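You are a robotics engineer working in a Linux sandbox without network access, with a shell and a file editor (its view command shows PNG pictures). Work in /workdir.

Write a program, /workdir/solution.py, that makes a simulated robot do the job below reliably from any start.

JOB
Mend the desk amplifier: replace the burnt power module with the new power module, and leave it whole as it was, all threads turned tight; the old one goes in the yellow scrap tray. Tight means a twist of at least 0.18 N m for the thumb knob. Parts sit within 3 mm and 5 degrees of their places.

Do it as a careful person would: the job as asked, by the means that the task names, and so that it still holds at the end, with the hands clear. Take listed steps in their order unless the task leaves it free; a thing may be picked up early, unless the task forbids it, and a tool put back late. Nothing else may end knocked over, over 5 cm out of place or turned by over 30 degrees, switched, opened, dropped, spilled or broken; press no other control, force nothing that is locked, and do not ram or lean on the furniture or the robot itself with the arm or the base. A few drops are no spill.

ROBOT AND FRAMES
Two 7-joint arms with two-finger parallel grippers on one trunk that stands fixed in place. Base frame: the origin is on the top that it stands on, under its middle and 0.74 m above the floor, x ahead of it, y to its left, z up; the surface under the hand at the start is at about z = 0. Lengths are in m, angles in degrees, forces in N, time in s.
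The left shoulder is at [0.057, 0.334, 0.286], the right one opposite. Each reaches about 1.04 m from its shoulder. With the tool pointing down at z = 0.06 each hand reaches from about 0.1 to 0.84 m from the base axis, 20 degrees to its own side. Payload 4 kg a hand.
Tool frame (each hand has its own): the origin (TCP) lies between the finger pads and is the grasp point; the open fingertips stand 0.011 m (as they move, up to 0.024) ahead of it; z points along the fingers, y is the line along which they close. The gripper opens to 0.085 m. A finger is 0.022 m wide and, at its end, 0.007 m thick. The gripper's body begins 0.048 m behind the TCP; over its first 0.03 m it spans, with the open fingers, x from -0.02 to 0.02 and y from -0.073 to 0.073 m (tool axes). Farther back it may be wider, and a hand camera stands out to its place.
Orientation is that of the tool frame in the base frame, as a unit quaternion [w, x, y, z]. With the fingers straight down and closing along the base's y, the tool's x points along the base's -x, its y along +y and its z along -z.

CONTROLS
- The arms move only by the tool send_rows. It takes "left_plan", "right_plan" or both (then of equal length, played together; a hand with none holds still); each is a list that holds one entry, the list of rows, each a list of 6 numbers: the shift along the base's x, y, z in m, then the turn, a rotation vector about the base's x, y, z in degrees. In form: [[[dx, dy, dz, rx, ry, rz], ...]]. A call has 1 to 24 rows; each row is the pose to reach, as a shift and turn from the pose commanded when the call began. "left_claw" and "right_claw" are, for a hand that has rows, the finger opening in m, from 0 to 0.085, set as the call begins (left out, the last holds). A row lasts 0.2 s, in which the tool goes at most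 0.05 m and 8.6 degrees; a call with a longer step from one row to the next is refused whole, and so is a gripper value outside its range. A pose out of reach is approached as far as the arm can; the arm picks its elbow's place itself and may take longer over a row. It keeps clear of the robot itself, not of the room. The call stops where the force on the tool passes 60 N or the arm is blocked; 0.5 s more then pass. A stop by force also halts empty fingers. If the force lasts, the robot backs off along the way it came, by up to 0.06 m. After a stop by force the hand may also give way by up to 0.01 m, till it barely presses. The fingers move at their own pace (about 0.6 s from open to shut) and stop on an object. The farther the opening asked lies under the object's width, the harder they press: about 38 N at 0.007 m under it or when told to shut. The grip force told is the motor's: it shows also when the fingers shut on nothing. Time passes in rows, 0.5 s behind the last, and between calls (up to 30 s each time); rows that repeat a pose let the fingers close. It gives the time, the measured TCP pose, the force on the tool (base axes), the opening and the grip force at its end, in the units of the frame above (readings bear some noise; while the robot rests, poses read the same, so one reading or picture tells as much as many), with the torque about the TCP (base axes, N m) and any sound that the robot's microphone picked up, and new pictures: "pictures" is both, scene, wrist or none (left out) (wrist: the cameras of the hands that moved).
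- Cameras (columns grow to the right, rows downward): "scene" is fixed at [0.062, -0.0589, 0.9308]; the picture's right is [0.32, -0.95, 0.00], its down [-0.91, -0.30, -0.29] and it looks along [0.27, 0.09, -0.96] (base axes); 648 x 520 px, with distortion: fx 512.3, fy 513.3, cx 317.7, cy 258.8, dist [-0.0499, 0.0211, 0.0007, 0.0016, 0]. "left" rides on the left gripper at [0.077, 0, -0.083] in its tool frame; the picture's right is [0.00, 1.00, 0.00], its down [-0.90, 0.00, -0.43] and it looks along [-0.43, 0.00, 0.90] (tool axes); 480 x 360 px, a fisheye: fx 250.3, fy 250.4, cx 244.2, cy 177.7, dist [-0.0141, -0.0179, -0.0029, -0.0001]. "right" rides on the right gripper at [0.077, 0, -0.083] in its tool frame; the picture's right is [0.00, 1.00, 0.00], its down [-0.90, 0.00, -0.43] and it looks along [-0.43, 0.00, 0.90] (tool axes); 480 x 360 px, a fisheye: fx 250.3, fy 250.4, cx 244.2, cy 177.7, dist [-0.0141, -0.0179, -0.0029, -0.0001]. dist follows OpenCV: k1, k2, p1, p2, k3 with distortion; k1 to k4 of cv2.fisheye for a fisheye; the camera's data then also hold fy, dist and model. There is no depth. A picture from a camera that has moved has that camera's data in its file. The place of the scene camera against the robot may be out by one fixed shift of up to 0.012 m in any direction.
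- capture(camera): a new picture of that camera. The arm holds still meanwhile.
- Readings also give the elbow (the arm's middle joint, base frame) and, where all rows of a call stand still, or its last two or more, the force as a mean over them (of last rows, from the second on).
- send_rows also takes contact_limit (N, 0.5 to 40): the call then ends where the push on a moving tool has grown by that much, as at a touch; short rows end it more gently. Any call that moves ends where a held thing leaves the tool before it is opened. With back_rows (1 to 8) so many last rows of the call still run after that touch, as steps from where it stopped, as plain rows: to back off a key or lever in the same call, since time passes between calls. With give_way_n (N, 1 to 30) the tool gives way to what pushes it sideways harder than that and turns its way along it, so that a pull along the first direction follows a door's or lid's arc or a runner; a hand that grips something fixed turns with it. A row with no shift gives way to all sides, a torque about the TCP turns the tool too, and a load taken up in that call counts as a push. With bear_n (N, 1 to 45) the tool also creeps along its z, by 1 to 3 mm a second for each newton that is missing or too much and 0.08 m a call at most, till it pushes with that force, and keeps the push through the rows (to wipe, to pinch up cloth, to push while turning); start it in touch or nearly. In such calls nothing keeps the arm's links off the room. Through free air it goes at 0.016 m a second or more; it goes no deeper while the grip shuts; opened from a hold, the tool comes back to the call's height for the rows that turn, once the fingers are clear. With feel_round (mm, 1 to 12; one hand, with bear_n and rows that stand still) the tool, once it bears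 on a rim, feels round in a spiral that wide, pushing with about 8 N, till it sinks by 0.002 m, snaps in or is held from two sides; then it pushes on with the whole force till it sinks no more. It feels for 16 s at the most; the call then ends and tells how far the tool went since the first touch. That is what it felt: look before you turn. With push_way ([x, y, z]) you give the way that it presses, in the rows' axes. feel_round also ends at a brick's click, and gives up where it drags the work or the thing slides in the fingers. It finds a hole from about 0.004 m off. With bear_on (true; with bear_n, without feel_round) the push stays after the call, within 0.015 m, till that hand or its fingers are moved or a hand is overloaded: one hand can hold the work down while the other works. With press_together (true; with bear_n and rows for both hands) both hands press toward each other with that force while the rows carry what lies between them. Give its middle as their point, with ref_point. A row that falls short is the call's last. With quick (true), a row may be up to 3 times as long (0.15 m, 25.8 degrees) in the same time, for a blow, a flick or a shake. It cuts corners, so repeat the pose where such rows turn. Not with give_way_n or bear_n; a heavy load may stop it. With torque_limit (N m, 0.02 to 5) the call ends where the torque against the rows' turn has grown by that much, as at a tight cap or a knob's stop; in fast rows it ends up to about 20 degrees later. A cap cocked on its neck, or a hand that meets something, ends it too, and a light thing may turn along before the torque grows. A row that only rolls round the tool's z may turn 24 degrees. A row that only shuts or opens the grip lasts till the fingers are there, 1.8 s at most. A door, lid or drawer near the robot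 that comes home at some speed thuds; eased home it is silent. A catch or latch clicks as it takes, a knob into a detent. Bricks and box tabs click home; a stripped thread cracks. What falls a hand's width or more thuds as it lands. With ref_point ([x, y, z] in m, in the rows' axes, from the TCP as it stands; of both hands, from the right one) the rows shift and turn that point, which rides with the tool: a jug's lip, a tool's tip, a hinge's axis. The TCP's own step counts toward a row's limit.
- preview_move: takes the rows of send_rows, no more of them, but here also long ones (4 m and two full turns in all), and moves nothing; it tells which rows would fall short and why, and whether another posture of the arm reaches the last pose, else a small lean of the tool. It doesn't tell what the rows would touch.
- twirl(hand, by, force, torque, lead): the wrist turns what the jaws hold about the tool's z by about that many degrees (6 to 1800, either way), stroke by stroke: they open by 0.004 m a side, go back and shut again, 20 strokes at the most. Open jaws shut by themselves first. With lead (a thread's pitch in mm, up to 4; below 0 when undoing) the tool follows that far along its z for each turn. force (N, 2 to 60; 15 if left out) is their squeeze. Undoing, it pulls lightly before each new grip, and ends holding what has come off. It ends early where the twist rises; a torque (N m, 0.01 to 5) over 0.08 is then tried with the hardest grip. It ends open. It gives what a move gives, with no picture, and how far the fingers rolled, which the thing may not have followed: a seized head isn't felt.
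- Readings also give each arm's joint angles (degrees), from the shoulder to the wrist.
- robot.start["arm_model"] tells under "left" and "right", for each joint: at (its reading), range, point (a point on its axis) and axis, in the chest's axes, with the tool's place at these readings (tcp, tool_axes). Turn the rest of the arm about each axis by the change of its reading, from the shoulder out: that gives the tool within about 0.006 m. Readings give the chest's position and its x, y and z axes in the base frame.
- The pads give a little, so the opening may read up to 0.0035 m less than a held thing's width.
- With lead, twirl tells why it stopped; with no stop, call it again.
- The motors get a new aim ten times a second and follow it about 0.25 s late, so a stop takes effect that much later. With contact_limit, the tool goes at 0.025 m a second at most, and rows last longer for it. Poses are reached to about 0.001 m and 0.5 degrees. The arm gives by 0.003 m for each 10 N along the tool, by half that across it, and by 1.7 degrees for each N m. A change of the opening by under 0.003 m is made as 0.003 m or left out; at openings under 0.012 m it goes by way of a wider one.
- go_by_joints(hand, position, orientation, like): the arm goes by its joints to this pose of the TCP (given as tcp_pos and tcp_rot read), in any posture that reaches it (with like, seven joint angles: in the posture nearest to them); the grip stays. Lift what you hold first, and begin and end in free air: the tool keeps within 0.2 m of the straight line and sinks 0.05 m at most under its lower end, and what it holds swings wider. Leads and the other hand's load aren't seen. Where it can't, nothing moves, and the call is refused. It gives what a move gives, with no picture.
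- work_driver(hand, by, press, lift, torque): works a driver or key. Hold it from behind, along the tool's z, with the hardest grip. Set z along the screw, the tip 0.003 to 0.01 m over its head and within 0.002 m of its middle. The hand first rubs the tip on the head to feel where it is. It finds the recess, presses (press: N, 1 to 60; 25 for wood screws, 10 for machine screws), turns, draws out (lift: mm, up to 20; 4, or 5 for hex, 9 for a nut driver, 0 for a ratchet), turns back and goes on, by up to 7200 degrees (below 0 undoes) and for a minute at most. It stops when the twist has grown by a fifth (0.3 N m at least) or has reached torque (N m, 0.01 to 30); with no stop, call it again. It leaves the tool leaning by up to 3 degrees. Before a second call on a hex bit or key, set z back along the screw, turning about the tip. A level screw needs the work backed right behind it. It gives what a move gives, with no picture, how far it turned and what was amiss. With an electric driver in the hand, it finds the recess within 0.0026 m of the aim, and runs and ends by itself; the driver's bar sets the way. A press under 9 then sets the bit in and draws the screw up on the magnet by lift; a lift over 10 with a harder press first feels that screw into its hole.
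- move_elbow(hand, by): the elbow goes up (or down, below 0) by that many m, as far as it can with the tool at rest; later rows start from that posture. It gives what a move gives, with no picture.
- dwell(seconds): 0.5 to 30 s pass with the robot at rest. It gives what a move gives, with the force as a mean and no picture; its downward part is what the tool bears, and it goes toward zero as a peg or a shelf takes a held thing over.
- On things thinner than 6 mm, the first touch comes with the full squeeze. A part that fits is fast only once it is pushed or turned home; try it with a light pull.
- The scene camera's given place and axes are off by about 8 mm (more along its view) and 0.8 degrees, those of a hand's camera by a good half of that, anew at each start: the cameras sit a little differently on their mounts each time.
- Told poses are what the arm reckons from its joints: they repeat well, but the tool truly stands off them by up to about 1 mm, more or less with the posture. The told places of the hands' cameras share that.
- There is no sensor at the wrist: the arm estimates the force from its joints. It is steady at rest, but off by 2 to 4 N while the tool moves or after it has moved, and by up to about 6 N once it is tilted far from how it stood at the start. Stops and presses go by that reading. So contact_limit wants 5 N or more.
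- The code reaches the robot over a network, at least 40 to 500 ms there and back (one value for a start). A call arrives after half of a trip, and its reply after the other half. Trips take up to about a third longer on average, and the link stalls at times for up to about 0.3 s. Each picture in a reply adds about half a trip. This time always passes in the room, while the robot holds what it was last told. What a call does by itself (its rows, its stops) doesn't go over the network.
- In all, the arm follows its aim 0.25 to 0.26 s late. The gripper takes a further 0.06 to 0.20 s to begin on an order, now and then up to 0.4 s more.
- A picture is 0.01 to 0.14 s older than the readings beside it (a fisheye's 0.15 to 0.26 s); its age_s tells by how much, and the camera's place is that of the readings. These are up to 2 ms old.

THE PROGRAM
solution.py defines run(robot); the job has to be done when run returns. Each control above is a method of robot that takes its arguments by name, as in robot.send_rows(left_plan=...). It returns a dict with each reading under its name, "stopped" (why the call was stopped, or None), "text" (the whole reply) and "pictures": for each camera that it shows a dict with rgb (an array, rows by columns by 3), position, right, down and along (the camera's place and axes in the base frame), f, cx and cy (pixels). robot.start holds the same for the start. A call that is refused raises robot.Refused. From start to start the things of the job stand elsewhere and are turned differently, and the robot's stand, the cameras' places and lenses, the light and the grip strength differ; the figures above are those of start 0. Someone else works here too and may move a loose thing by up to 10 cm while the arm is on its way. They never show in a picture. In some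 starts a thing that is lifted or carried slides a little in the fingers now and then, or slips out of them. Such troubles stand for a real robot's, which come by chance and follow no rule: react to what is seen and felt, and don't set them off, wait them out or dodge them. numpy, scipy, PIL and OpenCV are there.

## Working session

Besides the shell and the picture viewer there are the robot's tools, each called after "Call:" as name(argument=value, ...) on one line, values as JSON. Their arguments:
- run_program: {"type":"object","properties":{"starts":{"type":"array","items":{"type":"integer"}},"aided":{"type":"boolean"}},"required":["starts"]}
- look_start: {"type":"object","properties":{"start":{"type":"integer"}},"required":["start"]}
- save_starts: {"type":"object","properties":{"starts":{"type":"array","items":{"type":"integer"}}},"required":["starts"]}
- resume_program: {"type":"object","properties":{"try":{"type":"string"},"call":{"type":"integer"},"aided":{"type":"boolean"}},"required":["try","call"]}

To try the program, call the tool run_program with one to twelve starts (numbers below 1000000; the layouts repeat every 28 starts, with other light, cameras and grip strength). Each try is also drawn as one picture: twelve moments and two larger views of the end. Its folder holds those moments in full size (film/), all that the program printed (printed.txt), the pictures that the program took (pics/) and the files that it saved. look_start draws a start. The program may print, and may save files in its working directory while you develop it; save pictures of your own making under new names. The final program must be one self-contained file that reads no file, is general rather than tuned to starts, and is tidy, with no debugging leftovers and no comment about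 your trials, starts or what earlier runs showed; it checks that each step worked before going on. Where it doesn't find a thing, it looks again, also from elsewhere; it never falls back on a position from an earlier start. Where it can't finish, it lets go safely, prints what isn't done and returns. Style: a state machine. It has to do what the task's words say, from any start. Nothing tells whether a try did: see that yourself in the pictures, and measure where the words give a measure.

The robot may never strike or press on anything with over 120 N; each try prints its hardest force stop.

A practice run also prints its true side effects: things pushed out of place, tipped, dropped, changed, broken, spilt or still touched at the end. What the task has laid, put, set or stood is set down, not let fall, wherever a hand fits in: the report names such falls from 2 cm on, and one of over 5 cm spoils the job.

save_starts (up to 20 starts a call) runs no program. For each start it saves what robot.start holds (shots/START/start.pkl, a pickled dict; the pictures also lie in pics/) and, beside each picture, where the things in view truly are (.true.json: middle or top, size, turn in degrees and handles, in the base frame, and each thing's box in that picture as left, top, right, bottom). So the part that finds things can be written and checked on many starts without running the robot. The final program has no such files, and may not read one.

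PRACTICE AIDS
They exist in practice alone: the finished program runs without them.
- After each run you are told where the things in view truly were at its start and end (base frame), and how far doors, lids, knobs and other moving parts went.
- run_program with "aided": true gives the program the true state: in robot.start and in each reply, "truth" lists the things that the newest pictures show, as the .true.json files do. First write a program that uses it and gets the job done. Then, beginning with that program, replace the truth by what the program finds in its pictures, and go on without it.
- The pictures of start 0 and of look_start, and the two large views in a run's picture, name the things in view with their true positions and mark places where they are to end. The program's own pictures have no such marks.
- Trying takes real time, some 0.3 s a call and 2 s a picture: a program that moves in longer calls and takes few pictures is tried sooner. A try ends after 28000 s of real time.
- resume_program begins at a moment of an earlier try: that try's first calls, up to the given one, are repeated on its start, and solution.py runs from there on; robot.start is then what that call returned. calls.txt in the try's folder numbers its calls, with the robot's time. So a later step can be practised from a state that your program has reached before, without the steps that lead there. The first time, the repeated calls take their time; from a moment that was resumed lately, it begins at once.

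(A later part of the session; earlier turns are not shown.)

```bash
cd /workdir && cat dev/src/40_bench.py
```

```text
# ---------------------------------------------------------------- skills

LAST_LOOK = 0.03        # height above the goal from which the hand looks once more
RUN_IN = 0.025          # the last stretch to a hold, which the hand goes along its fingers


@dataclass
class Fitting:
    """How a part goes onto its seat; heights count from there."""
    closer_looks: tuple         # heights from which to look again on the way down
    approach: float             # the height from which to feel the way
    leeway: float               # how high it may stay and yet be in
    asides: list                # shifts and turns to try where it catches


def ring(radius, count):
    return [(radius * math.cos(angle), radius * math.sin(angle), 0) for angle in np.arange(count) * math.tau / count]


MODULE_FITTING = Fitting((0.05,), 0.02, 0.0055, [(0, 0, 0), *ring(0.0012, 6), *ring(0.0024, 8)])
LID_FITTING = Fitting((), 0.038, 0.0035, [(0, 0, 0), *ring(0.0012, 6), (0, 0, 1), (0, 0, -1)])
KNOB_FITTING = Fitting((), 0.014, 0.0035, [(0, 0, 0), *ring(0.0012, 6), *ring(0.0024, 10)])


class Bench:
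    """The two hands, what is known about the things, and the skills to find and handle them."""

    LOOKOUTS = ((0.19, 0.0, 0.34), (0.2, -0.15, 0.28), (0.2, 0.15, 0.28), (0.22, -0.3, 0.29), (0.22, 0.3, 0.29),
                (0.06, -0.15, 0.24), (0.06, 0.15, 0.24), (0.34, -0.15, 0.3), (0.34, 0.15, 0.3))

    def __init__(self, robot):
        self.link = Link(robot)
        self.case, self.lid, self.knob, self.tray = make_case(), make_lid(), make_knob(), make_tray()
        self.old, self.new = make_burnt_module(), make_module("new module", NOT_RED)
        self.lid.put(LID_SEAT, self.case)
        self.knob.put(KNOB_SEAT, self.case)
        self.old.put(MODULE_SEAT, self.case)
        self.room = Room([self.case, self.tray, self.lid, self.new, self.old, self.knob])
        self.hands = [Hand(self.link, self.room, name) for name in HANDS]
        self.hands[0].other, self.hands[1].other = self.hands[::-1]
        self.overviews = []
        self.last_hold, self.failures = (), Counter()       # holds count by hand and grip, and by their width
        self.taken_spots = []

    def face_of(self, thing):
        """What shows where a thing is: for the amplifier and its parts, the lid or else the open case."""
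        if thing.base is self.case:
            return self.lid if self.lid.carrier is self.case else self.case
        return thing.base

    # Looking

    def look_round(self, hand, spot, yaw=0.0, count=4):
        """Views from one spot, between which only the last joint turns, by quarter turns as far as there is room."""
        stance = hand.stance([pointing_down(*spot, yaw)])
        if not stance.usable:
            return []
        rolls = np.clip(sorted(wrapped(stance.posture[6] + np.arange(0, 360, 90)), key=abs), -168, 168)
        postures = np.array([[*stance.posture[:6], roll] for roll in rolls])
        postures = postures[hand.gaps(postures, hand.other.parked_posture)[:, :4].min(axis=1) > LEAST_GAP][:count]
        views = []
        for posture in sorted(postures, key=lambda posture: posture[6], reverse=bool(hand.posture[6] > 0)):
            hand.travel(posture)
            views.append(hand.look())
        return views

    def survey_from(self, spot):
        return self.look_round(max(self.hands, key=lambda hand: hand.stance([pointing_down(*spot)]).merit), spot)

    def recognise(self, thing, views, near=False):
        """The pose of a thing in these views, where no other thing stands, and the share of edges for it."""
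        grid = Grid(thing.pose[:2, 3], (0.2, 0.2), 0.002) if near else GROUND
        barred = self.room.off_table(grid)
        for other in self.room.standing(but=[thing]):
            barred |= grid.covered_by(other.pose, other.size, 0.005)
        return find(thing, views, grid, thing.pose[2, 3], barred)

    def notice(self, thing, views, near=False):
        """Take over the thing's pose if the views show it; True if they do."""
        face = self.face_of(thing)
        pose = self.recognise(face, views, near)[0] if views else None
        if pose is not None:
            face.seen_at(pose)
        return pose is not None

    def make_out(self, thing, views):
        """Take over the pose of a loose thing, however it lies, after a closer look; True if the views show it."""
        room = self.room.around(thing)
        for middle in map(thing.middle, find_fallen(thing, views, likely_spots(thing, views, room), room)):
            closer = (self.survey_from(middle + [0, 0, 0.14]) + views)[:4]
            for pose in find_fallen(thing, closer, [middle], room):
                thing.seen_at(pose)
                if is_upside_down(thing, closer):
                    thing.seen_at(pose @ thing.lying(180))
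                return True
        return False

    def search(self, thing):
        """Look round the place where the thing was last, then from one lookout after the other."""
        shown_in = self.make_out if thing.grips else self.notice
        x, y, _ = last = thing.pose[:3, 3]
        for spot in ((x, y, 0.2), *sorted(self.LOOKOUTS, key=lambda lookout: np.linalg.norm(lookout - last))):
            views = self.survey_from(spot)
            if views and shown_in(thing, views):
                return
        raise Missing(f"the {thing.name} is nowhere to be seen")

    def calibrate(self, hand, high_views):
        """Find how the hand's camera sits, on the closed amplifier seen from high up and from close by."""
        high = self.lid.pose, high_views
        hand.lens = fit_lens(self.lid, [high])[0]
        low_views = self.look_round(hand, (*self.lid.pose[:2, 3], 0.14), count=3)
        if len(low_views) < 2 or not self.notice(self.case, low_views, near=True):
            raise Trouble("the amplifier was not seen from close by")
        for _ in range(2):
            hand.lens, support = fit_lens(self.lid, [high, (self.lid.pose, low_views)])
        if support < 0.8:
            raise Trouble(f"the views of the {hand.name} camera do not agree")
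        hand.calibrated = True
        self.notice(self.case, low_views, near=True)

    def map_ground(self):
        self.room.open_ground = open_ground(self.overviews, self.room.standing())

    def track(self, hand, thing):
        """Look, and bring the thing's pose up to date; gives the view."""
        view, face = hand.look(), self.face_of(thing)
        both_ends = face.period == 360 and hand.pose[2, 3] > 0.12 and share_shown(view, face, face.pose) > 0.95
        pose, support = fit_near(face, view, face.pose, (0, 180) if both_ends else (0,))
        if support < 0.7:
            pose, support = max((pose, support), self.recognise(face, [view], near=True), key=lambda fit: fit[1])
        if support < 0.55:
            thing.base.lost = True
            raise Trouble(f"the {thing.base.name} is no longer where it was")
        face.seen_at(pose)
        return view

    def confirm(self, hand, thing, tolerance):
        """Look, and make sure that a thing just let go is where it was put."""
        view = self.track(hand, thing)
        if self.face_of(thing) is not thing:
            pose, support = fit_near(thing, view, thing.pose)
            if support < 0.4 or apart(pose, thing.pose) > tolerance:
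                thing.put(levelled(thing.pose, 0.0))
                thing.lost = True
                raise Trouble(f"the {thing.name} is not where it was put")

    def look_at(self, thing):
        """Look straight down on a thing, with whichever hand gets there best."""
        choices = []
        for hand in self.hands:
            for yaw in range(0, 360, 90):
                stance = hand.stance([thing.pose @ pointing_down(z=0.16 - thing.pose[2, 3], yaw=yaw)])
                if stance.usable:
                    choices.append((stance.merit - hand.effort(stance), hand, stance))
        if not choices:
            raise Trouble(f"no hand can get above the {thing.name}")
        _, hand, stance = max(choices, key=lambda choice: choice[0])
        hand.travel(stance.posture)
        return self.track(hand, thing)

    def home_in(self, hand, thing, goal, vantages):
        """Go to each vantage (back, up) from the goal, and look at the thing there until it is seen at rest."""
        for back, up in vantages:
            for _ in range(4):
                aim = goal()
                hand.reach(raised(aim @ upright(x=-back), up))
                self.track(hand, thing)
                if apart(goal(), aim) > 0.02 or turned_apart(goal(), aim) > 20:
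                    raise Moved(f"the {thing.base.name} stands elsewhere now")
                if apart(goal(), aim) < 0.002 and turned_apart(goal(), aim) < 2:
                    break
            else:
                raise Moved(f"the {thing.base.name} does not keep still")

    # Choosing

    def free_spots(self, thing):
        """Merits and poses for a thing on the bare table: not far off, clear of all else and of the lid's spot."""
        free, reserved = self.room.open_ground > 0, []
        if thing is not self.lid and self.lid.carrier is self.case and self.old.carrier is self.case:
            reserved = [(pose, self.lid.size) for _, pose in self.free_spots(self.lid)[:1]]
        for other in self.room.standing(but=[thing] if thing.carrier is None else []):
            free &= ~GROUND.covered_by(other.pose, other.size)
        for hand in self.hands:
            free &= np.linalg.norm(GROUND.points[..., :2] - hand.arm.shoulder[:2], axis=2) > 0.08
        for pose, size in (*reserved, *self.taken_spots):
            free &= ~GROUND.covered_by(pose, size, 0.01)
        clearance = cv2.distanceTransform(np.uint8(free), cv2.DIST_L2, 5) * GROUND.cell
        middles = GROUND.points[::4, ::4].reshape(-1, 3)
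        yaws = np.arange(0, 180, 30)
        gaps = np.array([GROUND.read(clearance, middles[:, None] + placed(upright(yaw=yaw), thing.footprint())).min(1)
                         for yaw in yaws])
        merits = 2 * np.minimum(gaps, 0.04) - 0.25 * np.linalg.norm(middles - self.case.pose[:3, 3], axis=1)
        merits[gaps < 0.008] = -np.inf
        spots, further_turns = [], range(0, 360, 180 if thing.period == 180 else 90)
        while len(spots) < 12 * len(further_turns) and np.isfinite(merits.max()):
            turn, cell = np.unravel_index(merits.argmax(), merits.shape)
            spots += [(merits[turn, cell], upright(*middles[cell], yaws[turn] + more)) for more in further_turns]
            merits[:, np.linalg.norm(middles - middles[cell], axis=1) < 0.035] = -np.inf
        return spots

    def tray_spots(self):
        return [(0.0, self.tray.pose @ upright(z=TRAY_FLOOR, yaw=yaw)) for yaw in range(0, 360, 45)]

    @staticmethod
    def best_spot(hand, thing, offset, spots, touching=()):
        """Of these (merit, pose) pairs, the one to which the hand can best bring a thing held with that offset."""
        best = (-np.inf, None, Stance())
        for merit, pose in spots:
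            goal = pose @ inverse(offset)
            way = [raised(goal @ upright(x=-back), thing.lift(pose)) for back in (thing.stand_off, 0.0)] + [goal]
            stance = hand.stance(way, touching=touching, opening=0.06, load=thing.balls(offset))
            if stance.usable:
                merit += stance.merit - hand.effort(stance) / 2
                best = max(best, (merit, pose, stance), key=lambda choice: choice[0])
        return best

    def best_rest(self, hand, thing, offset, spots, ways):
        """The first of these ways to rest that the hand can bring about at one of the spots; gives pose and stance."""
        for _, way in ways:
            _, pose, stance = self.best_spot(hand, thing, offset, [(merit, spot @ way) for merit, spot in spots])
            if pose is not None:
                return pose, stance
        return None

    def holds(self, thing, pose, grips, **circumstances):
        """Merit, hand, grip and stance for each way in which a hand can come down on a thing in that pose."""
        holds, height = [], max(thing.lift(pose), 0.04)
        for grip in grips:
            goal = pose @ grip.pose
            way = [raised(goal @ upright(z=-RUN_IN * (1 - share)), share * height) for share in (1, 0.2, 0)]
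            way += [goal @ upright(z=-RUN_IN * share) for share in (0.67, 0.33, 0)]
            for hand in self.hands:
                if lean_of(goal) < MOST_LEAN and hand.stance([goal], opening=grip.opening, **circumstances).usable:
                    stance = hand.stance(way, opening=grip.opening, **circumstances)
                    doubt = 0.025 * (self.failures[hand, grip] + self.failures[grip.width])
                    if stance.usable:
                        holds.append((grip.merit + stance.merit - hand.effort(stance) - doubt, hand, grip, stance))
        return holds

    # Handling

    def fetch(self, thing, spots, touching=()):
        """Get the thing into a hand that can bring it to one of the spots; out of a cramped place, shift it first."""
        if isinstance(thing.carrier, Hand):
            return thing.carrier
        onward = {(hand, grip): self.best_spot(hand, thing, inverse(grip.pose), spots, [thing, *touching])[0]
                  for hand in self.hands for grip in thing.grips}

        def useful_holds(pose):
            return best_first((merit + onward[hand, grip], hand, grip, stance)
                              for merit, hand, grip, stance in self.holds(thing, pose, thing.grips, touching=[thing])
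                              if np.isfinite(onward[hand, grip]))

        holds = useful_holds(thing.pose)
        if not holds:
            self.shift(thing, [(merit + hold[0], pose) for merit, pose in self.free_spots(thing)
                               for hold in useful_holds(pose)[:1]])
        return self.pick(thing, *holds[0][1:])

    def shift(self, thing, spots):
        """Move a thing to one of the spots, on the way turning it as near upright as the arm allows; always raises."""
        was_astray = thing.astray
        moves = [(merit + way[0], hand, grip, stance, way)
                 for merit, hand, grip, stance in self.holds(thing, thing.pose, thing.spare_grips, closely=True)
                 for way in thing.ways_to_rest(inverse(grip.pose))]
        for _, hand, grip, stance, way in best_first(moves):
            if self.best_rest(hand, thing, inverse(grip.pose), spots, [way]):
                self.put_aside(self.pick(thing, hand, grip, stance), spots)
                thing.lost = was_astray
                raise Moved(f"the {thing.name} was shifted to where it can be gripped")
        raise Trouble(f"no hand can get at the {thing.name}")

    def pick(self, thing, hand, grip, stance):
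        def goal():
            return thing.pose @ grip.pose

        self.last_hold = (hand, grip), grip.width
        hand.set_fingers(grip.opening)
        hand.travel(stance.posture)
        if not thing.astray:
            self.home_in(hand, thing, goal, [(0, thing.lift()), (0, LAST_LOOK)])
        self.come_down(hand, goal(), thing)
        hand.take(thing, grip, thing.pose)
        self.lift_out(hand)
        return hand

    @staticmethod
    def lift_out(hand):
        """Raise the load, at first slowly, to where it is carried, and see how it sits."""
        height = hand.pose[2, 3] + hand.load.lift()
        hand.rise(hand.pose[2, 3] + 0.02, 0.002)
        hand.rise(height)
        hand.look()

    @staticmethod
    def come_down(hand, goal, thing):
        """Bring the open fingers down round the thing."""
        hand.reach(goal @ upright(z=-RUN_IN))
        if hand.lower(goal, 10, 0.003) and np.linalg.norm((hand.pose - goal)[:3, 3]) > 0.004:
            raise Trouble(f"the fingers met something above the {thing.name}")

    @staticmethod
    def touch_down(hand, goal, pose, leeway):
        """Lower the load until it bears on something; True if it is then within leeway of the pose's height."""
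        if not hand.lower(raised(goal, -0.014), 8):
            raise Trouble(f"the {hand.load.name} did not come to rest")
        if hand.load.pose[2, 3] > pose[2, 3] + leeway:
            hand.look()
        return hand.load.pose[2, 3] < pose[2, 3] + leeway

    def set_down(self, hand, pose, carrier=None):
        """Lower the load from above this pose until it rests there, let go and draw back."""
        thing = hand.load
        goal = pose @ inverse(thing.offset)
        hand.reach(raised(goal, hand.pose[2, 3] - goal[2, 3]))
        hand.lower(raised(goal, 0.012), 10, 0.005)
        if not self.touch_down(hand, goal, pose, 0.008):
            self.taken_spots.append((pose, thing.size))
            raise Trouble(f"something lies where the {thing.name} was to go")
        rest = slid_to(pose, thing.pose)
        hand.let_go(rest if carrier is None else inverse(carrier.pose) @ rest, carrier)
        hand.rise(goal[2, 3] + thing.lift(pose))
        if thing.astray:
            raise Moved(f"the {thing.name} was let go before it stood upright")
        self.confirm(hand, thing, 0.015)

    def put_aside(self, hand, preferred=()):
        """Set the load down on the bare table, on one of the preferred spots if the hand gets there."""
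        thing = hand.load
        ways = thing.ways_to_rest(thing.offset)
        rest = (self.best_rest(hand, thing, thing.offset, preferred, ways)
                or self.best_rest(hand, thing, thing.offset, self.free_spots(thing), ways))
        if rest is None:
            raise Trouble(f"there is no free spot for the {thing.name}")
        pose, stance = rest
        try:
            hand.travel(stance.posture)
        except Blocked:
            self.taken_spots.append((pose, thing.size))
            raise
        self.set_down(hand, pose)

    def fit_in(self, thing, fitting, seats):
        """Bring a thing onto one of these seats on the amplifier; gives the hand, which still holds it.

        Where it catches, the hand draws back, looks again and tries a little aside.
        """
        spots = [(0.0, self.case.pose @ seat) for seat in seats]
        hand = self.fetch(thing, spots, [self.case])
        _, pose, stance = self.best_spot(hand, thing, thing.offset, spots, [self.case])
        if pose is None:
            raise Trouble(f"the {hand.name} hand cannot bring the {thing.name} to its place")
        seat = inverse(self.case.pose) @ pose
        hand.travel(stance.posture)
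        vantages = [(thing.stand_off, thing.lift(seat)), *((0, up) for up in fitting.closer_looks)]
        for x, y, yaw in [(0, 0, 0), *fitting.asides]:
            def goal():
                return self.case.pose @ seat @ upright(x, y, 0, yaw) @ inverse(thing.offset)

            self.home_in(hand, self.case, goal, vantages)
            vantages = vantages[-1:]
            height = raised(goal(), vantages[0][1])
            hand.reach(height)
            hand.reach(raised(goal(), fitting.approach))
            if self.touch_down(hand, goal(), seat, fitting.leeway):
                return hand
            hand.rise(height[2, 3])
        raise Trouble(f"the {thing.name} did not go into its place")
```

```bash
cd /workdir && cat dev/src/50_job.py; cat tmp/inj.py; cat tmp/x2.py
```

```text
# ---------------------------------------------------------------- the job

class State(Enum):
    SURVEY = "find the amplifier, the new module and the scrap tray"
    KNOB_OFF = "unscrew the thumb knob"
    LID_OFF = "take the lid off"
    OLD_OUT = "put the burnt module into the scrap tray"
    NEW_IN = "plug the new module in"
    LID_ON = "put the lid back on"
    KNOB_ON = "set the thumb knob on its stud"
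    TIGHTEN = "turn the thumb knob tight"
    CLEAR = "draw the hands clear"
    DONE = "done"


class Job(Bench):
    """Each state is a method that does one step, checks it and names the next state."""

    TRIES = 16
    TIGHT = 0.30            # N m as the wrist estimates it; safely above the 0.18 N m that are asked for

    def __init__(self, robot):
        super().__init__(robot)
        self.tries = dict.fromkeys(State, 0)
        self.closed_pose = None     # the closed case looks alike end for end; this is the way round first assumed
        self.thread, self.done_up = 0.0, 0.0        # degrees that the knob took to come off, and has gone back on

    def run(self, state=State.SURVEY):
        trouble = None
        while state is not State.DONE:
            self.tries[state] += 1
            if self.tries[state] > self.TRIES:
                return self.give_up(state)
            try:
                if trouble is not None:
                    self.recover(trouble)
                state, trouble = getattr(self, state.name.lower())(), None
            except Trouble as error:
                trouble = error
                print(f"While trying to {state.value}: {trouble}.")
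                if isinstance(trouble, Missing):
                    self.tries[state] += self.TRIES // 2        # the whole search is only made twice
        print("The amplifier is mended.")

    def recover(self, trouble):
        """Draw back, empty the hands unless a thing has merely moved, and find again what is lost."""
        self.draw_back()
        if not isinstance(trouble, Moved):
            self.failures.update(self.last_hold)
            for hand in self.hands:
                if hand.load is not None:
                    self.put_aside(hand)
        for thing in self.room.things:
            if (thing.lost or thing.astray) and self.overviews:
                self.search(thing)
        for thing in self.room.things:
            if thing.astray:
                self.shift(thing, self.free_spots(thing))

    def draw_back(self):
        for hand in self.hands:
            hand.rise(0.13 if hand.load is None else hand.pose[2, 3] + hand.load.lift())

    def give_up(self, state):
        """Say what is left, set down what is held, on a free spot or else right below, and draw back."""
        states = list(State)
        print("Not done: " + "; ".join(left.value for left in states[states.index(state):-2]) + ".")
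        for hand in self.hands:
            for way_out in (self.put_aside, self.lay_down):
                if hand.load is not None:
                    self.attempt(self.draw_back)
                    self.attempt(way_out, hand)
        self.attempt(self.draw_back)
        self.attempt(self.clear)

    @staticmethod
    def attempt(action, *arguments):
        try:
            action(*arguments)
        except Trouble as trouble:
            print(f"While letting go: {trouble}.")

    @staticmethod
    def lay_down(hand):
        hand.lower(raised(hand.aim, -0.01 - hand.load.pose[2, 3]), 8)
        hand.let_go(hand.load.pose)

    # The states

    def survey(self):
        for hand in self.hands:
            hand.park()
        lookout = self.LOOKOUTS[(self.tries[State.SURVEY] - 1) % len(self.LOOKOUTS)]
        for number, hand in enumerate(self.hands):
            if not hand.calibrated:
                views = self.look_round(hand, lookout, yaw=45 * number)
                if not self.notice(self.case, views):
                    raise Trouble("the amplifier was not seen")
                self.overviews += views
                for thing in (self.tray, self.new):
                    self.notice(thing, self.overviews)
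                self.map_ground()
                self.calibrate(hand, views)
        for thing in (self.tray, self.new):
            if not self.notice(thing, self.overviews):
                self.search(thing)
        self.map_ground()
        return State.KNOB_OFF

    def knob_off(self):
        if self.knob.carrier is self.case:
            self.unscrew(KNOB_SEAT)
        if isinstance(self.knob.carrier, Hand):
            self.put_aside(self.knob.carrier)
        return State.LID_OFF

    def lid_off(self):
        if self.lid.carrier is self.case:
            self.closed_pose = self.case.pose
        if self.lid.carrier is not None:
            self.put_aside(self.fetch(self.lid, self.free_spots(self.lid)))
        view = self.look_at(self.case)
        ways = [self.case.pose @ upright(yaw=half) for half in (0, 180)]
        shares = [share_tinted(view, placed(way, WINDINGS), YELLOW) for way in ways]
        if abs(shares[0] - shares[1]) < 0.25:
            raise Trouble("the transformer, which tells the ends of the case apart, was not seen")
        self.case.put(ways[np.argmax(shares)])
        return State.OLD_OUT

    def old_out(self):
        hand = self.fetch(self.old, self.tray_spots(), [self.tray])
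        _, pose, stance = self.best_spot(hand, self.old, self.old.offset, self.tray_spots(), [self.tray])
        if pose is None:
            raise Trouble(f"the {hand.name} hand cannot reach the tray")
        spot = inverse(self.tray.pose) @ pose
        hand.travel(stance.posture)
        self.home_in(hand, self.tray, lambda: self.tray.pose @ spot @ inverse(self.old.offset),
                     [(0, self.old.lift(pose)), (0, 0.06)])
        self.set_down(hand, self.tray.pose @ spot, self.tray)
        return State.NEW_IN

    def new_in(self):
        hand = self.fit_in(self.new, MODULE_FITTING, [MODULE_SEAT])
        for force in (18, 28):
            if "snap" not in hand.sounds:
                hand.lower(raised(hand.aim, -0.012), force, 0.0005)
        if "snap" not in hand.sounds:
            raise Trouble("the new module did not snap home")
        self.release(hand, MODULE_SEAT)
        return State.LID_ON

    def lid_on(self):
        seat = LID_SEAT @ upright(yaw=180 * (turned_apart(self.case.pose, self.closed_pose) > 90))
        self.release(self.fit_in(self.lid, LID_FITTING, [seat]), seat)
        return State.KNOB_ON

    def knob_on(self):
        seats = [THREAD_START @ upright(yaw=yaw) for yaw in range(0, 360, 45)]
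        self.release(self.fit_in(self.knob, KNOB_FITTING, seats), THREAD_START)
        self.done_up = 0.0
        return State.TIGHTEN

    def tighten(self):
        """The knob is home once it has run down about as far as it ran up, and the twist has risen there."""
        hand = self.straddle_knob(self.knob.offset, 1)
        rolled, tight = hand.twirl("torque asked", self.thread + 360, by=900, force=20, lead=1.0, torque=self.TIGHT)
        self.done_up += rolled
        self.knob.put(raised(THREAD_START, max(-0.001 * self.done_up / 360, -0.0055)), self.case)
        self.release_knob(hand)
        if tight and self.done_up > 0.75 * self.thread:
            return State.CLEAR
        if not tight and self.done_up < self.thread + 360:
            raise Trouble("the turning stopped before the knob was tight")
        print("The thumb knob did not run down its thread as it should; it comes off again.")
        self.unscrew(self.knob.offset)
        return State.KNOB_ON

    def clear(self):
        for hand in self.hands:
            hand.park()
        return State.DONE

    # Helpers of the states

    def release(self, hand, seat):
        """Leave the load on this seat on the amplifier, and see that it is there."""
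        thing = hand.load
        hand.let_go(seat, self.case)
        hand.rise(0.135)
        self.confirm(hand, thing, 0.003)

    def release_knob(self, hand):
        hand.set_fingers(self.knob.grips[0].opening)
        hand.rise(0.135)
        self.track(hand, self.case)

    def unscrew(self, seat):
        """Turn the knob, which sits at that height, off its stud and lift it away."""
        hand, grip = self.straddle_knob(seat, -1), self.knob.grips[0]
        rolled, off = hand.twirl("come off", 4500, by=-1800, force=25, lead=-1.0)
        self.thread = max(self.thread, rolled)
        if not off:
            self.release_knob(hand)
            raise Trouble("the thumb knob did not come off")
        hand.take(self.knob, grip, hand.pose @ inverse(grip.pose))
        self.lift_out(hand)

    def straddle_knob(self, seat, way):
        """Bring open fingers round the knob, which sits at that height on its stud; gives the hand."""
        grip = self.knob.grips[0]
        stances = {hand: hand.twirl_stance(self.case.pose @ seat @ grip.pose, LAST_LOOK, way,
                                           touching=[self.case], opening=grip.opening) for hand in self.hands}
        able = [hand for hand in self.hands if stances[hand].usable]
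        if not able:
            raise Trouble("no arm has room to turn the thumb knob")
        hand = max(able, key=lambda hand: stances[hand].merit - hand.effort(stances[hand]))
        hand.set_fingers(grip.opening)
        hand.travel(stances[hand].posture)
        yaw = yaw_of(hand.aim)

        def goal():
            return upright(*(self.case.pose @ seat)[:3, 3], yaw) @ grip.pose

        self.home_in(hand, self.case, goal, [(0, LAST_LOOK)])
        self.come_down(hand, goal(), self.knob)
        return hand


def run(robot):
    Job(robot).run()

# ---- dev-only slip injector: _PLAN = [(state, where, amount)], where in lift (height), travel (share), down
_PLAN = []
def _due(hand, where):
    if hand.load is not None and _PLAN and _PLAN[0][1] == where and _PLAN[0][0] == REC.tag and not vars(REC).get('busy'):
        return _PLAN.pop(0)
def _slip(hand, what):
    thing = hand.load
    hand.link.call('send_rows', **{hand.name + '_plan': [[[0] * 6] * 3], hand.name + '_claw': hand.held_width + 0.005})
    _bi.print('INJECT', what, thing.name, _d(thing.pose)); _p('INJECT', what, _d(thing.pose))
    hand.link.reply = dict(hand.link.reply, stopped='left the tool'); hand.check_load()
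_lo, _tr, _td, _rc = Bench.lift_out, Hand.travel, Bench.touch_down, Job.recover
def _lift_out(hand):
    d = _due(hand, 'lift')
    if d:
        hand.rise(hand.pose[2, 3] + min(0.02, d[2]), 0.002); hand.rise(hand.pose[2, 3] + d[2] - 0.02); _slip(hand, d)
    _lo(hand)
def _travel(hand, goal):
    d = _due(hand, 'travel')
    if d:
        hand.other.park(); way = np.array([hand.posture, *hand.plan(goal)]); at = d[2] * (len(way) - 1); n = min(int(at), len(way) - 2)
        hand._follow([*way[1:n + 1], way[n] + (at - n) * (way[n + 1] - way[n])]); _slip(hand, d)
    _tr(hand, goal)
def _touch_down(hand, *a):
    d = _due(hand, 'down')
    if d: hand.rise(hand.pose[2, 3] + d[2]); _slip(hand, d)
    return _td(hand, *a)
def _recover(job, trouble):
    REC.busy = True
    try: _rc(job, trouble)
    finally: REC.busy = False
Bench.lift_out, Hand.travel, Bench.touch_down, Job.recover = staticmethod(_lift_out), _travel, staticmethod(_touch_down), _recover
def _until(job, first, last):
    """run from a state until another one begins"""
    class Stop(BaseException): pass
    def stop(): raise Stop
    setattr(job, last.lower(), stop)
    try: job.run(State[first])
    except Stop: _bi.print('reached', last)

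_run0 = _run
def _run(robot):
    rng = np.random.default_rng(int(np.asarray(robot.start['pictures']['scene']['rgb'], np.int64).sum()) + _SEED)
    for s in ('KNOB_OFF', 'LID_OFF', 'OLD_OUT', 'NEW_IN', 'LID_ON', 'KNOB_ON'):
        if rng.random() < _ODDS.get(s, 0.5):
            w = rng.choice(['lift', 'travel', 'travel', 'down'])
            _PLAN.append((s, str(w), round(float({'lift': rng.uniform(0.02, 0.1), 'travel': rng.uniform(0.05, 1), 'down': rng.uniform(0, 0.07)}[w]), 3)))
    _bi.print('PLAN', _PLAN)
    Job.TRIES = 12
    _run0(robot)
_SEED, _ODDS = 2, {'KNOB_OFF': 0.45, 'KNOB_ON': 0.45, 'OLD_OUT': 0.5, 'LID_OFF': 0.3, 'LID_ON': 0.3, 'NEW_IN': 0.45}
```

```bash
cd /workdir && for f in tmp/f5.py tmp/f6.py tmp/f7.py tmp/f8.py dev/fall.py dev/vis.py dev/sub.py dev/recorder.py; do echo "=== $f"; cat $f; done
```

```text
=== tmp/f5.py
exec(open("/workdir/dev/fall.py").read())
def ground_of(run):
    L=pickle.load(open('/workdir/runs/%s/log.pkl'%run,'rb')); g=[s[2] for e in L for s in e.get('states',[]) if s[2] is not None]
    return g[-1] if g else ground_of(('027_start%s' if run.endswith('37') else '022_start%s')%run.split('start')[1])
for arg in sys.argv[1:]:
    run,*sel=arg.split(':'); sel=[int(c) for c in sel[0].split(',')] if sel else None; ground=ground_of(run)
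    for V in fall_sets(run):
        if sel and V[-1].call not in sel: continue
        n=V[0].tag[5:]; t=V[-1].truth.get(TN[n]); T=V[0].things; th=T[n]
        room=Room([o for o in T.values() if o is not th],ground); t0=time.time()
        ps=find_fallen(th,V,likely_spots(th,V,room),room)
        print(run,V[-1].call,n,len(V),'z%.2f'%V[0].tool[2,3],t and ('tilt',t['tilt'],t['centre']),'|',' ; '.join('%.2f %s tilt %.0f'%(Overlay(th,V,th.middle(p),room).agreement(p),th.middle(p).round(3) if not t else ((th.middle(p)-t['centre'])*1e3).round(0),tilt_of(p)) for p in ps),'%.0fs'%(time.time()-t0),flush=True)
=== tmp/f6.py
exec(open("/workdir/tmp/f5.py").read().split("for arg in")[0])
run=sys.argv[1]; sel=[int(c) for c in sys.argv[2].split(',')]; ground=ground_of(run); ims=[]
for V in fall_sets(run):
    if V[-1].call not in sel: continue
    n=V[0].tag[5:]; t=V[-1].truth.get(TN[n]); T=V[0].things; th=T[n]
    room=Room([o for o in T.values() if o is not th],ground)
    p=upright(*t['centre'][:2],t['centre'][2]-0.007); S=Overlay(th,V,th.middle(p),room)
    w=sum((c>0).sum() for c in S.painted(p)); print(V[-1].call,'agree %.2f'%S.agreement(p),'gain/most %.2f'%(S.gain(p)/w))
    for v,m,o,c in zip(V,S.maps,overlay(S,V,p,200),S.painted(p)):
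        sh=(S.grid.project(v,S.spot[2])[0]-table_colour(v))@SHADES.T
        print('   ',np.percentile(sh[c>0],[20,50,80],axis=0).T.round(2).tolist())
        ims+=[o,cv2.resize(np.uint8(127+127*m[1])[...,None].repeat(3,2),(200,200),interpolation=cv2.INTER_NEAREST)]
sheet(ims,8)
=== tmp/f7.py
exec(open("/workdir/tmp/f5.py").read().split("for arg in")[0])
def parts(S,pose):
    weights = np.array([0, *(part.colour.weight for part in S.thing.parts)]); most=vis=1e-9; around=[]
    for canvas, maps in zip(S.painted(pose), S.maps):
        main = maps[S.thing.parts.index(S.thing.main_part)]
        most += weights[canvas].sum(); vis+=(weights[canvas]*(main!=0)).sum()
        around.append(main[(cv2.dilate(canvas, np.ones((13, 13))) > 0) & (canvas == 0)])
    return S.gain(pose)/most, S.gain(pose)/vis, np.mean(np.concatenate([[0], *around]) > 0)
want=sys.argv[1]
for arg in sys.argv[2:]:
    run,*sel=arg.split(':'); sel=[int(c) for c in sel[0].split(',')] if sel else None; ground=ground_of(run)
    for V in fall_sets(run):
        if sel and V[-1].call not in sel: continue
        n=V[0].tag[5:]; t=V[-1].truth.get(TN[n]); T=V[0].things; th=T[n]
        if want not in n: continue
        room=Room([o for o in T.values() if o is not th],ground)
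        for spot in likely_spots(th,V,room):
            p=Overlay(th,V,spot,room).best_pose(); S=Overlay(th,V,th.middle(p),room); e=(th.middle(p)-t['centre'])*1e3
            print('TRUE ' if np.linalg.norm(e)<15 else 'false',run,V[-1].call,n[:5],'z%.2f'%V[0].tool[2,3],'g %.2f gv %.2f ar %.2f'%parts(S,p),'d %.2f'%apart(p,th.pose),'in %.0f'%(1e3*min(q.distance(th.middle(p),o.pose) for o in room.things for q in o.parts if not q.rounded)),'tilt %.0f/%s'%(tilt_of(p),t['tilt']),e.round(0),th.middle(p).round(3),flush=True)
=== tmp/f8.py
exec(open("/workdir/tmp/f5.py").read().split("for arg in")[0])
for run in sys.argv[1:]:
    for V in fall_sets(run):
        n=V[0].tag[5:]; t=V[-1].truth.get(TN[n]); T=V[0].things; th=T[n]
        if not t or t['centre'][2]>0.02 or V[0].tool[2,3]>0.21 or 'knob' not in n: continue
        out=[]
        for d in ((0,0),(0.002,-0.003),(-0.003,0.001)):
            p=upright(t['centre'][0]+d[0],t['centre'][1]+d[1])
            q,s=fit_pose(V,th,p,ON_GROUND,WIDE); out.append('%.2f'%s)
        print(run,V[-1].call,n,len(V),'z%.2f'%V[0].tool[2,3],t['tilt'],out,flush=True)
=== dev/fall.py
exec(open('/workdir/dev/vis.py').read()); exec(load_src('26'))
import time
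def fall_sets(run):
    out=[]
    for v in log_views(run):
        if v.tag.startswith('FALL') and (v.tool[2,3]>0.19 or int(run[:3])>25):
            if out and len(out[-1])<4 and np.linalg.norm(v.tool[:3,3]-out[-1][-1].tool[:3,3])<0.005: out[-1].append(v)
            else: out.append([v])
    return out
def overlay(S,V,pose,n=240):
    out=[]
    for v,c in zip(V,S.painted(pose)):
        im=cv2.resize(np.uint8((1.4*(np.exp(S.grid.project(v,S.spot[2])[0])-8)).clip(0,255))[...,::-1],(n,n),interpolation=cv2.INTER_CUBIC)
        c=cv2.resize(c,(n,n),interpolation=cv2.INTER_NEAREST)
        im[cv2.morphologyEx(c,cv2.MORPH_GRADIENT,np.ones((2,2)))>0]=(0,255,255); out.append(im)
    return out
=== dev/vis.py
# dev helpers: load sources and logged views
import pickle,glob,os,sys
def load_src(*names):
    fs=sorted(glob.glob('/workdir/dev/src/*.py'))
    return ''.join(open(f).read() for f in fs if not names or os.path.basename(f)[:2] in names)
exec(load_src('00','10','20','22','24'))
np.set_printoptions(precision=4,suppress=True,linewidth=200)
class Stub:
    def __init__(s,name): s.name=name; s.lens=None; s.load=None; s.calibrated=False
def tpose(v,name,z=0):
    t=v.truth[TN.get(name,name)]; return upright(t['centre'][0],t['centre'][1],z,t['yaw'])
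def desc(p): return '(%.4f %.4f %.4f) yaw %.2f tilt %.2f'%(*p[:3,3],yaw_of(p),tilt_of(p))
def draw(v,thing,pose,S=3,reach=2.5,im=None):
    if im is None: im=cv2.resize(bgr(v),None,fx=S,fy=S,interpolation=cv2.INTER_CUBIC)
    m=match_edges(v,thing,thing.edges,pose,reach); r=m.misses(pose)
    c=lambda a:tuple(int(round(x)) for x in (a+0.5)*S-0.5)
    for p in v.pixels(placed(pose,thing.edges[:,:3])): cv2.circle(im,c(p),0,(255,0,255),-1)
    for p,q,e in zip(v.pixels(placed(pose,m.points)),m.spots,r):
        cv2.circle(im,c(p),1,(0,255,0) if abs(e)<0.9 else (0,0,255),-1)
        if abs(e)>=0.9: cv2.line(im,c(p),c(q),(0,255,255),1)
    return im
def crop(im,v,point,S=3,half=60):
    x,y=((v.pixels(np.array([point]))[0]+0.5)*S).astype(int); h=half*S
    im=cv2.copyMakeBorder(im,2*h,2*h,2*h,2*h,0); x=int(np.clip(x,-h,480*S+h)); y=int(np.clip(y,-h,360*S+h)); return im[y+h:y+3*h,x+h:x+3*h].copy()
def ortho(v,pose,z,hx,hy,res=0.0002,grid=0.01,gain=1):
    xs=np.arange(-hx,hx,res); ys=np.arange(hy,-hy,-res); X,Y=np.meshgrid(xs,ys)
    P=placed(pose,np.stack([X,Y,0*X+z],-1).reshape(-1,3))
    im=(v.colours(v.pixels(P).reshape(*X.shape,2))[...,::-1]*gain).clip(0,255).astype(np.uint8).copy()
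    for g in np.arange(-0.2,0.2001,grid):
        for h in np.arange(-0.2,0.2001,grid):
            cv2.circle(im,(int(round((g+hx)/res)),int(round((hy-h)/res))),2 if abs(g)<1e-6 or abs(h)<1e-6 else 1,(0,255,255),-1)
    return im
def sheet(ims,cols,out='/workdir/tmp/m1.png'):
    H=max(i.shape[0] for i in ims); W=max(i.shape[1] for i in ims)
    ims=[cv2.copyMakeBorder(i,0,H-i.shape[0],0,W-i.shape[1],0) for i in ims]
    while len(ims)%cols: ims.append(np.zeros_like(ims[0]))
    cv2.imwrite(out,np.vstack([np.hstack(ims[i:i+cols]) for i in range(0,len(ims),cols)]))
def all_things(): return {t.name:t for t in (make_case(),make_lid(),make_knob(),make_tray(),make_burnt_module(),make_module('new module',NOT_RED))}
def tool_of(r,h):
    w,x,y,z=r[h+'_tcp_rot']; return frame(r[h+'_tcp_pos'],Rotation.from_quat([x,y,z,w]).as_matrix())
def log_views(run,recal=None):
    """views of a log; with recal the cameras are calibrated afresh from the survey views"""
    L=pickle.load(open(f'/workdir/runs/{run}/log.pkl','rb')); out=[]; cur=None; truth={}; told={}
    if recal is None: recal=int(run[:3])<=20
    for i,e in enumerate(L):
        r=e['rep']
        if 'left_tcp_pos' in r: cur=r
        truth={**truth,**{t['name']:t for t in r.get('truth') or []}}
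        if e['call']=='capture' and e['kw']['camera'] in HANDS and e.get('job'):
            h=e['kw']['camera']; st=Stub(h); st.pose=tool_of(cur,h); st.opening=cur[h+'_gripper_width']
            p=dict(r['pictures'][h]); p['rgb']=cv2.imdecode(p['png'],1)
            told.setdefault(h,inverse(st.pose)@frame(p['position'],Rotation.from_matrix(np.column_stack([p[k] for k in ('right','down','along')])).as_matrix()))
            job=e['job']; st.lens,st.calibrated=job['hands'][h][:2]; T=all_things()
            st.gripped=job['hands'][h][3] if len(job['hands'][h])>3 else None
            for n,(off,car,lost) in job['things'].items():
                T[n].put(off,st if car in HANDS else T.get(car))
                if car==h: st.load=T[n]
            v=View(p,st); v.things=T; v.job=job; v.tag=e['tag']; v.truth=truth; v.op=st.opening; v.call=i; v.run=run; v.told=told[h]; out.append(v)
    if recal:
        lid=make_lid()
        for h in HANDS:
            V=[v for v in out if v.hand.name==h]; S=[v for v in V if v.tag=='SURVEY']
            hi=[v for v in S if v.tool[2,3]>0.2][-4:]; lo=[v for v in S if v.tool[2,3]<0.2][-3:]; g=tpose(lo[0],'lid',0.042); m=told[h]
            for stations in ([(g,hi)],[(g,hi),(g,lo)],[(g,hi),(g,lo)]):
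                for v in V: v.hand.lens=m
                m,s=fit_lens(lid,stations)
            for v in V: v.hand.lens=m; v.hand.calibrated=True; v.cal=s
    return out
def bgr(v): return v.rgb[...,::-1].clip(0,255).astype(np.uint8).copy()
TN={'amplifier': 'amplifier case', 'lid': 'amplifier lid', 'thumb knob': 'thumb knob', 'new module': 'new power module', 'burnt module': 'burnt power module', 'scrap tray': 'yellow scrap tray'}
def d6(m): return np.r_[m[:3,3]*1e3,Rotation.from_matrix(m[:3,:3]).as_rotvec(degrees=True)]
R20=['020_start%d'%k for k in (1,3,5,6,8,9,10,11,12,14,16,21)]
=== dev/sub.py
def sub(f,a,b,n=1):
    f='/workdir/dev/'+f if f.endswith('.py') and not f[0].isdigit() else [p for p in __import__('glob').glob('/workdir/dev/src/%s*.py'%f)][0]
    s=open(f).read(); assert s.count(a)>=1,(f,a); open(f,'w').write(s.replace(a,b) if n==0 else s.replace(a,b,n))
=== dev/recorder.py

# ---- dev-only recorder
import pickle as _pickle, time as _time, traceback as _tb, builtins as _bi
_TRACE = open('trace.txt', 'w')
def _t(*a): _bi.print(*a, file=_TRACE, flush=True)
def print(*a): _bi.print(*a); _t('>>>', *a)
class _Rec:
    def __init__(s, robot):
        s._r = robot; s.Refused = robot.Refused; s.start = robot.start; s.log = []; s.tag = ''; s.truth = {}; s.t0 = _time.time(); s.clock = 0
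        if 'arm_model' not in s.start:
            s.start = dict(s.start); s.start['arm_model'] = _pickle.load(open('/workdir/shots/0/start.pkl', 'rb'))['arm_model']
        s._note('start', {}, s.start)
    def _note(s, name, kw, rep):
        d = {k: v for k, v in rep.items() if k != 'pictures'}
        d['pictures'] = {c: {**{k: v for k, v in p.items() if k != 'rgb'}, 'png': cv2.imencode('.png', np.ascontiguousarray(p['rgb']))[1]} for c, p in (rep.get('pictures') or {}).items()}
        for t in rep.get('truth') or []: s.truth[t['name']] = t
        if 'clock' in rep: s.clock = rep['clock']
        s.log.append(dict(call=name, kw=kw, rep=d, tag=s.tag, real=_time.time() - s.t0))
        if (rep.get('stopped') and ('contact_limit' not in kw or 'as much as was asked' not in rep['stopped'])) or 'leant' in rep.get('text', '') or rep.get('heard'):
            _t('   [%d %.0fs %s]' % (len(s.log) - 1, s.clock, name), rep.get('heard') or '', (rep.get('stopped') or '')[:110])
    def __getattr__(s, name):
        f = getattr(s._r, name)
        def call(**kw):
            try: rep = f(**kw)
            except s.Refused as e:
                _t('   REFUSED', name, e); s.log.append(dict(call=name, kw=kw, rep={'refused': str(e), 'pictures': {}}, tag=s.tag, real=_time.time() - s.t0)); raise
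            s._note(name, kw, rep); return rep
        return call
    def save(s):
        _pickle.dump(s.log, open('log.pkl', 'wb')); _t('calls', len(s.log), 'clock', s.clock, 'real %.0f' % (_time.time() - s.t0))
_run = run
def run(robot):
    global REC
    REC = _Rec(robot)
    try: _run(REC)
    except Exception: print(_tb.format_exc())
    finally: REC.save()
# ---- dev-only tracing
def _d(p): return '(%.4f %.4f %.4f) y%.1f t%.1f' % (*p[:3, 3], yaw_of(p), np.degrees(np.arccos(np.clip(abs(p[2, 2]), -1, 1))))
_NAMES = {'amplifier': 'amplifier case', 'lid': 'amplifier lid', 'thumb knob': 'thumb knob', 'new module': 'new power module', 'burnt module': 'burnt power module', 'scrap tray': 'yellow scrap tray'}
def _err(thing, pose):
    t = REC.truth.get(_NAMES[thing.name])
    if not t: return ''
    e = placed(upright(yaw=-yaw_of(pose)), pose[:3, 3] - [*t['centre'][:2], t['foot_top_z'][0]]) * 1e3
    return 'err(%.1f %.1f %.1f) %.0f tilt %s' % (*e, wrapped(yaw_of(pose) - t['yaw'], thing.period or 1), t.get('tilt'))
def _p(*a): _t('[%d %.0fs]' % (len(REC.log) - 1, REC.clock), *a)
def _snapshot(job):
    return dict(things={t.name: (t.offset.copy(), getattr(t.carrier, 'name', None), t.lost) for t in job.room.things},
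                hands={h.name: (h.lens, h.calibrated, h.held_width, h.gripped, h.aim) for h in job.hands},
                extra={k: v for k, v in vars(job).items() if isinstance(v, (int, float, bool, np.ndarray))})
def _restore(job, run, state, nth=0):
    L = _pickle.load(open('/workdir/runs/%s/log.pkl' % run, 'rb'))
    name, st, ground = [s for e in L for s in e.get('states', []) if s[0] == state][nth]
    named = {x.name: x for x in [*job.room.things, *job.hands]}
    for n, (off, car, lost) in st['things'].items(): named[n].put(off, named.get(car)); named[n].lost = lost
    for n, v in st['hands'].items(): h = named[n]; h.lens, h.calibrated, h.held_width, h.gripped, h.aim = v
    vars(job).update(st['extra']); job.room.open_ground = ground; job.overviews = [None]; REC.job = job
    return job
def _wrap(cls, name, before=None, after=None):
    f = getattr(cls, name)
    def g(*a, **k):
        if before: before(*a, **k)
        r = f(*a, **k)
        if after: after(r, *a, **k)
        return r
    setattr(cls, name, g)
for _s in State:
    if _s is not State.DONE:
        def _b(job, _s=_s):
            REC.tag = _s.name; _p('=====', _s.name); REC.job = job
            REC.log[-1].setdefault('states', []).append((_s.name, _snapshot(job), job.room.open_ground))
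        _wrap(Job, _s.name.lower(), _b)
_LAST = {}
_few = fit_near
def fit_near(thing, view, *a, **k):
    r = _few(thing, view, *a, **k); _LAST.setdefault('first', r[1]); _LAST['last'] = r; return r
_fl = fit_load
def fit_load(view, thing, gripped):
    o, s = _fl(view, thing, gripped)
    d = inverse(PADS) @ o @ inverse(gripped) @ PADS
    _p('  load', thing.name, 's%.2f' % s, 'slid', (d[:3, 3] * 1e3).round(1), Rotation.from_matrix(d[:3, :3]).as_rotvec(degrees=True).round(1), _err(thing, view.tool @ o))
    return o, s
_fle = fit_lens
def fit_lens(*a):
    r = _fle(*a); _LAST['lens'] = r[1]; return r
def _note_look(r, hand):
    job = getattr(REC, 'job', None)
    if job: REC.log[-1]['job'] = _snapshot(job)
_wrap(Hand, 'look', None, _note_look)
_wrap(Bench, 'track', lambda *a: _LAST.clear(), lambda r, b, h, t, *a: _p('  track', h.name[0], 'z%.3f' % h.pose[2, 3], b.face_of(t).name, 's%.2f' % _LAST.get('first', -1), _d(b.face_of(t).pose), _err(b.face_of(t), b.face_of(t).pose)))
_wrap(Bench, 'confirm', None, lambda r, b, h, t, tol: b.face_of(t) is not t and _p('  confirm', t.name, 's%.2f' % _LAST['last'][1], 'off %.1f' % (1e3 * apart(_LAST['last'][0], t.pose)), _err(t, t.pose)))
_wrap(Bench, 'calibrate', None, lambda r, b, h, v: _p('  lens', h.name, 's%.2f' % _LAST['lens'], (h.lens[:3, 3] * 1e3).round(1), _err(b.lid, b.lid.pose)))
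_wrap(Bench, 'pick', lambda b, t, h, g, s: _p('  pick', t.name, h.name, _d(t.pose), _err(t, t.pose), 'grip', _d(g.pose), 'lean %.0f w%.0f' % (lean_of(t.pose @ g.pose), g.width * 1e3), 'gap %.3f' % s.gap))
_wrap(Bench, 'set_down', lambda b, h, p, c=None: _p('  set_down', h.load.name, _d(p), 'tilt %.0f lean %.0f' % (tilt_of(p), lean_of(p @ inverse(h.load.offset)))))
_wrap(Bench, 'search', lambda b, t: _p('  search', t.name))
_wrap(Hand, 'lower', None, lambda r, h, g, f, *a: r and _p('  contact', f, 'z %.4f' % h.pose[2, 3], 'load z %.4f' % h.load.pose[2, 3] if h.load else '', h.reading('force')))
_wrap(Hand, 'twirl', None, lambda r, h, *a, **k: _p('  twirl', h.name, r, 'z %.4f' % h.pose[2, 3], h.posture))
_ff = find_fallen
def find_fallen(thing, views, spots, room):
    for e in [e for e in REC.log if e['call'] == 'capture'][-len(views):]: e['tag'] = 'FALL:' + thing.name
    spots = list(spots); ps = _ff(thing, views, spots, room); t = REC.truth.get(_NAMES[thing.name])
    if not ps: _p('  fallen', thing.name, 'not found', len(views), np.round(spots, 3).tolist(), t and (t['centre'], t['tilt']))
    for p in ps: _p('  fallen', thing.name, len(views), 'agree %.2f' % Overlay(thing, views, thing.middle(p), room).agreement(p), thing.middle(p).round(3), 'tilt %.0f' % tilt_of(p), 'bottom %.4f' % thing.bottom(p), t and ('err', ((thing.middle(p) - t['centre']) * 1e3).round(1), 'tilt', t['tilt']))
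    return ps
```

```bash
cd /workdir && for s in 26 22 13 12 7; do echo "=== $s"; cat runs/041_start$s/printed.txt | cut -c1-200; done; ls runs/041_start26 | head -20
```

```text
=== 26
PLAN [('LID_OFF', 'down', 0.057), ('OLD_OUT', 'travel', 0.773)]
INJECT ('LID_OFF', 'down', 0.057) lid (0.2357 -0.2278 0.0692) y-150.1 t0.1
While trying to take the lid off: the lid slipped out of the fingers.
INJECT ('OLD_OUT', 'travel', 0.773) burnt module (0.2430 0.1461 0.0994) y-3.6 t0.4
While trying to put the burnt module into the scrap tray: the burnt module slipped out of the fingers.
While trying to put the burnt module into the scrap tray: the burnt module is nowhere to be seen.
While trying to put the burnt module into the scrap tray: the burnt module is nowhere to be seen.
Not done: put the burnt module into the scrap tray; plug the new module in; put the lid back on; set the thumb knob on its stud; turn the thumb knob tight.
=== 22
PLAN [('KNOB_OFF', 'lift', 0.073), ('OLD_OUT', 'down', 0.066), ('LID_ON', 'lift', 0.059)]
INJECT ('KNOB_OFF', 'lift', 0.073) thumb knob (0.2193 0.0712 0.1546) y100.3 t0.7
While trying to unscrew the thumb knob: the thumb knob slipped out of the fingers.
While trying to unscrew the thumb knob: the thumb knob was shifted to where it can be gripped.
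While trying to put the burnt module into the scrap tray: the burnt module slipped out of the fingers.
While trying to put the burnt module into the scrap tray: go_by_joints was refused: it found no way there; nothing moved.
While trying to put the burnt module into the scrap tray: the right arm has no free way.
While trying to put the burnt module into the scrap tray: the burnt module slipped out of the fingers.
While trying to put the burnt module into the scrap tray: go_by_joints was refused: it found no way there; nothing moved.
While trying to put the burnt module into the scrap tray: the burnt module is nowhere to be seen.
Not done: put the burnt module into the scrap tray; plug the new module in; put the lid back on; set the thumb knob on its stud; turn the thumb knob tight.
=== 13
PLAN [('KNOB_OFF', 'travel', 0.868), ('LID_OFF', 'travel', 0.987), ('OLD_OUT', 'down', 0.005), ('NEW_IN', 'travel', 0.417), ('LID_ON', 'travel', 0.935), ('KNOB_ON', 'lift', 0.051)]
INJECT ('KNOB_OFF', 'travel', 0.868) thumb knob (0.3247 0.0574 0.0962) y-110.3 t0.3
While trying to unscrew the thumb knob: the thumb knob slipped out of the fingers.
INJECT ('LID_OFF', 'travel', 0.987) lid (0.3592 -0.2369 0.1204) y30.5 t0.2
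While trying to take the lid off: the lid slipped out of the fingers.
INJECT ('OLD_OUT', 'down', 0.005) burnt module (0.2498 0.1972 0.0209) y-90.3 t0.2
While trying to put the burnt module into the scrap tray: the burnt module slipped out of the fingers.
While trying to put the burnt module into the scrap tray: the burnt module was shifted to where it can be gripped.
While trying to put the burnt module into the scrap tray: the burnt module slipped out of the fingers.
While trying to put the burnt module into the scrap tray: the burnt module slipped out of the fingers.
While trying to put the burnt module into the scrap tray: the burnt module was let go before it stood upright.
While trying to plug the new module in: the new module stands elsewhere now.
INJECT ('NEW_IN', 'travel', 0.417) new module (0.2037 -0.1827 0.0978) y-130.9 t0.3
While trying to plug the new module in: the new module slipped out of the fingers.
While trying to plug the new module in: the new module was let go before it stood upright.
While trying to plug the new module in: the new module was let go before it stood upright.
While trying to plug the new module in: the new module was let go before it stood upright.
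While trying to plug the new module in: the new module was let go before it stood upright.
While trying to plug the new module in: the new module was let go before it stood upright.
While trying to plug the new module in: the new module was let go before it stood upright.
While trying to plug the new module in: the new module was let go before it stood upright.
While trying to plug the new module in: the new module was let go before it stood upright.
While trying to plug the new module in: the new module was let go before it stood upright.
While trying to plug the new module in: the new module was let go before it stood upright.
Not done: plug the new module in; put the lid back on; set the thumb knob on its stud; turn the thumb knob tight.
=== 12
PLAN [('KNOB_OFF', 'down', 0.025), ('OLD_OUT', 'lift', 0.086)]
INJECT ('KNOB_OFF', 'down', 0.025) thumb knob (0.2721 0.0602 0.0363) y-119.7 t0.2
While trying to unscrew the thumb knob: the thumb knob slipped out of the fingers.
INJECT ('OLD_OUT', 'lift', 0.086) burnt module (0.1515 -0.0608 0.0931) y-131.9 t0.2
While trying to put the burnt module into the scrap tray: the burnt module slipped out of the fingers.
While trying to put the burnt module into the scrap tray: the burnt module is nowhere to be seen.
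While trying to put the burnt module into the scrap tray: something lies where the burnt module was to go.
While trying to put the burnt module into the scrap tray: something lies where the burnt module was to go.
While trying to put the burnt module into the scrap tray: something lies where the burnt module was to go.
While trying to put the burnt module into the scrap tray: something lies where the burnt module was to go.
Not done: put the burnt module into the scrap tray; plug the new module in; put the lid back on; set the thumb knob on its stud; turn the thumb knob tight.
While letting go: something lies where the burnt module was to go.
=== 7
PLAN [('KNOB_OFF', 'travel', 0.41)]
INJECT ('KNOB_OFF', 'travel', 0.41) thumb knob (0.2084 0.1300 0.0955) y85.8 t1.1
While trying to unscrew the thumb knob: the thumb knob slipped out of the fingers.
While trying to unscrew the thumb knob: the thumb knob is nowhere to be seen.
While trying to unscrew the thumb knob: the thumb knob is nowhere to be seen.
Not done: unscrew the thumb knob; take the lid off; put the burnt module into the scrap tray; plug the new module in; put the lid back on; set the thumb knob on its stud; turn the thumb knob tight.
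calls.txt
film
film.png
log.pkl
pics
printed.txt
solution.py
trace.txt
```

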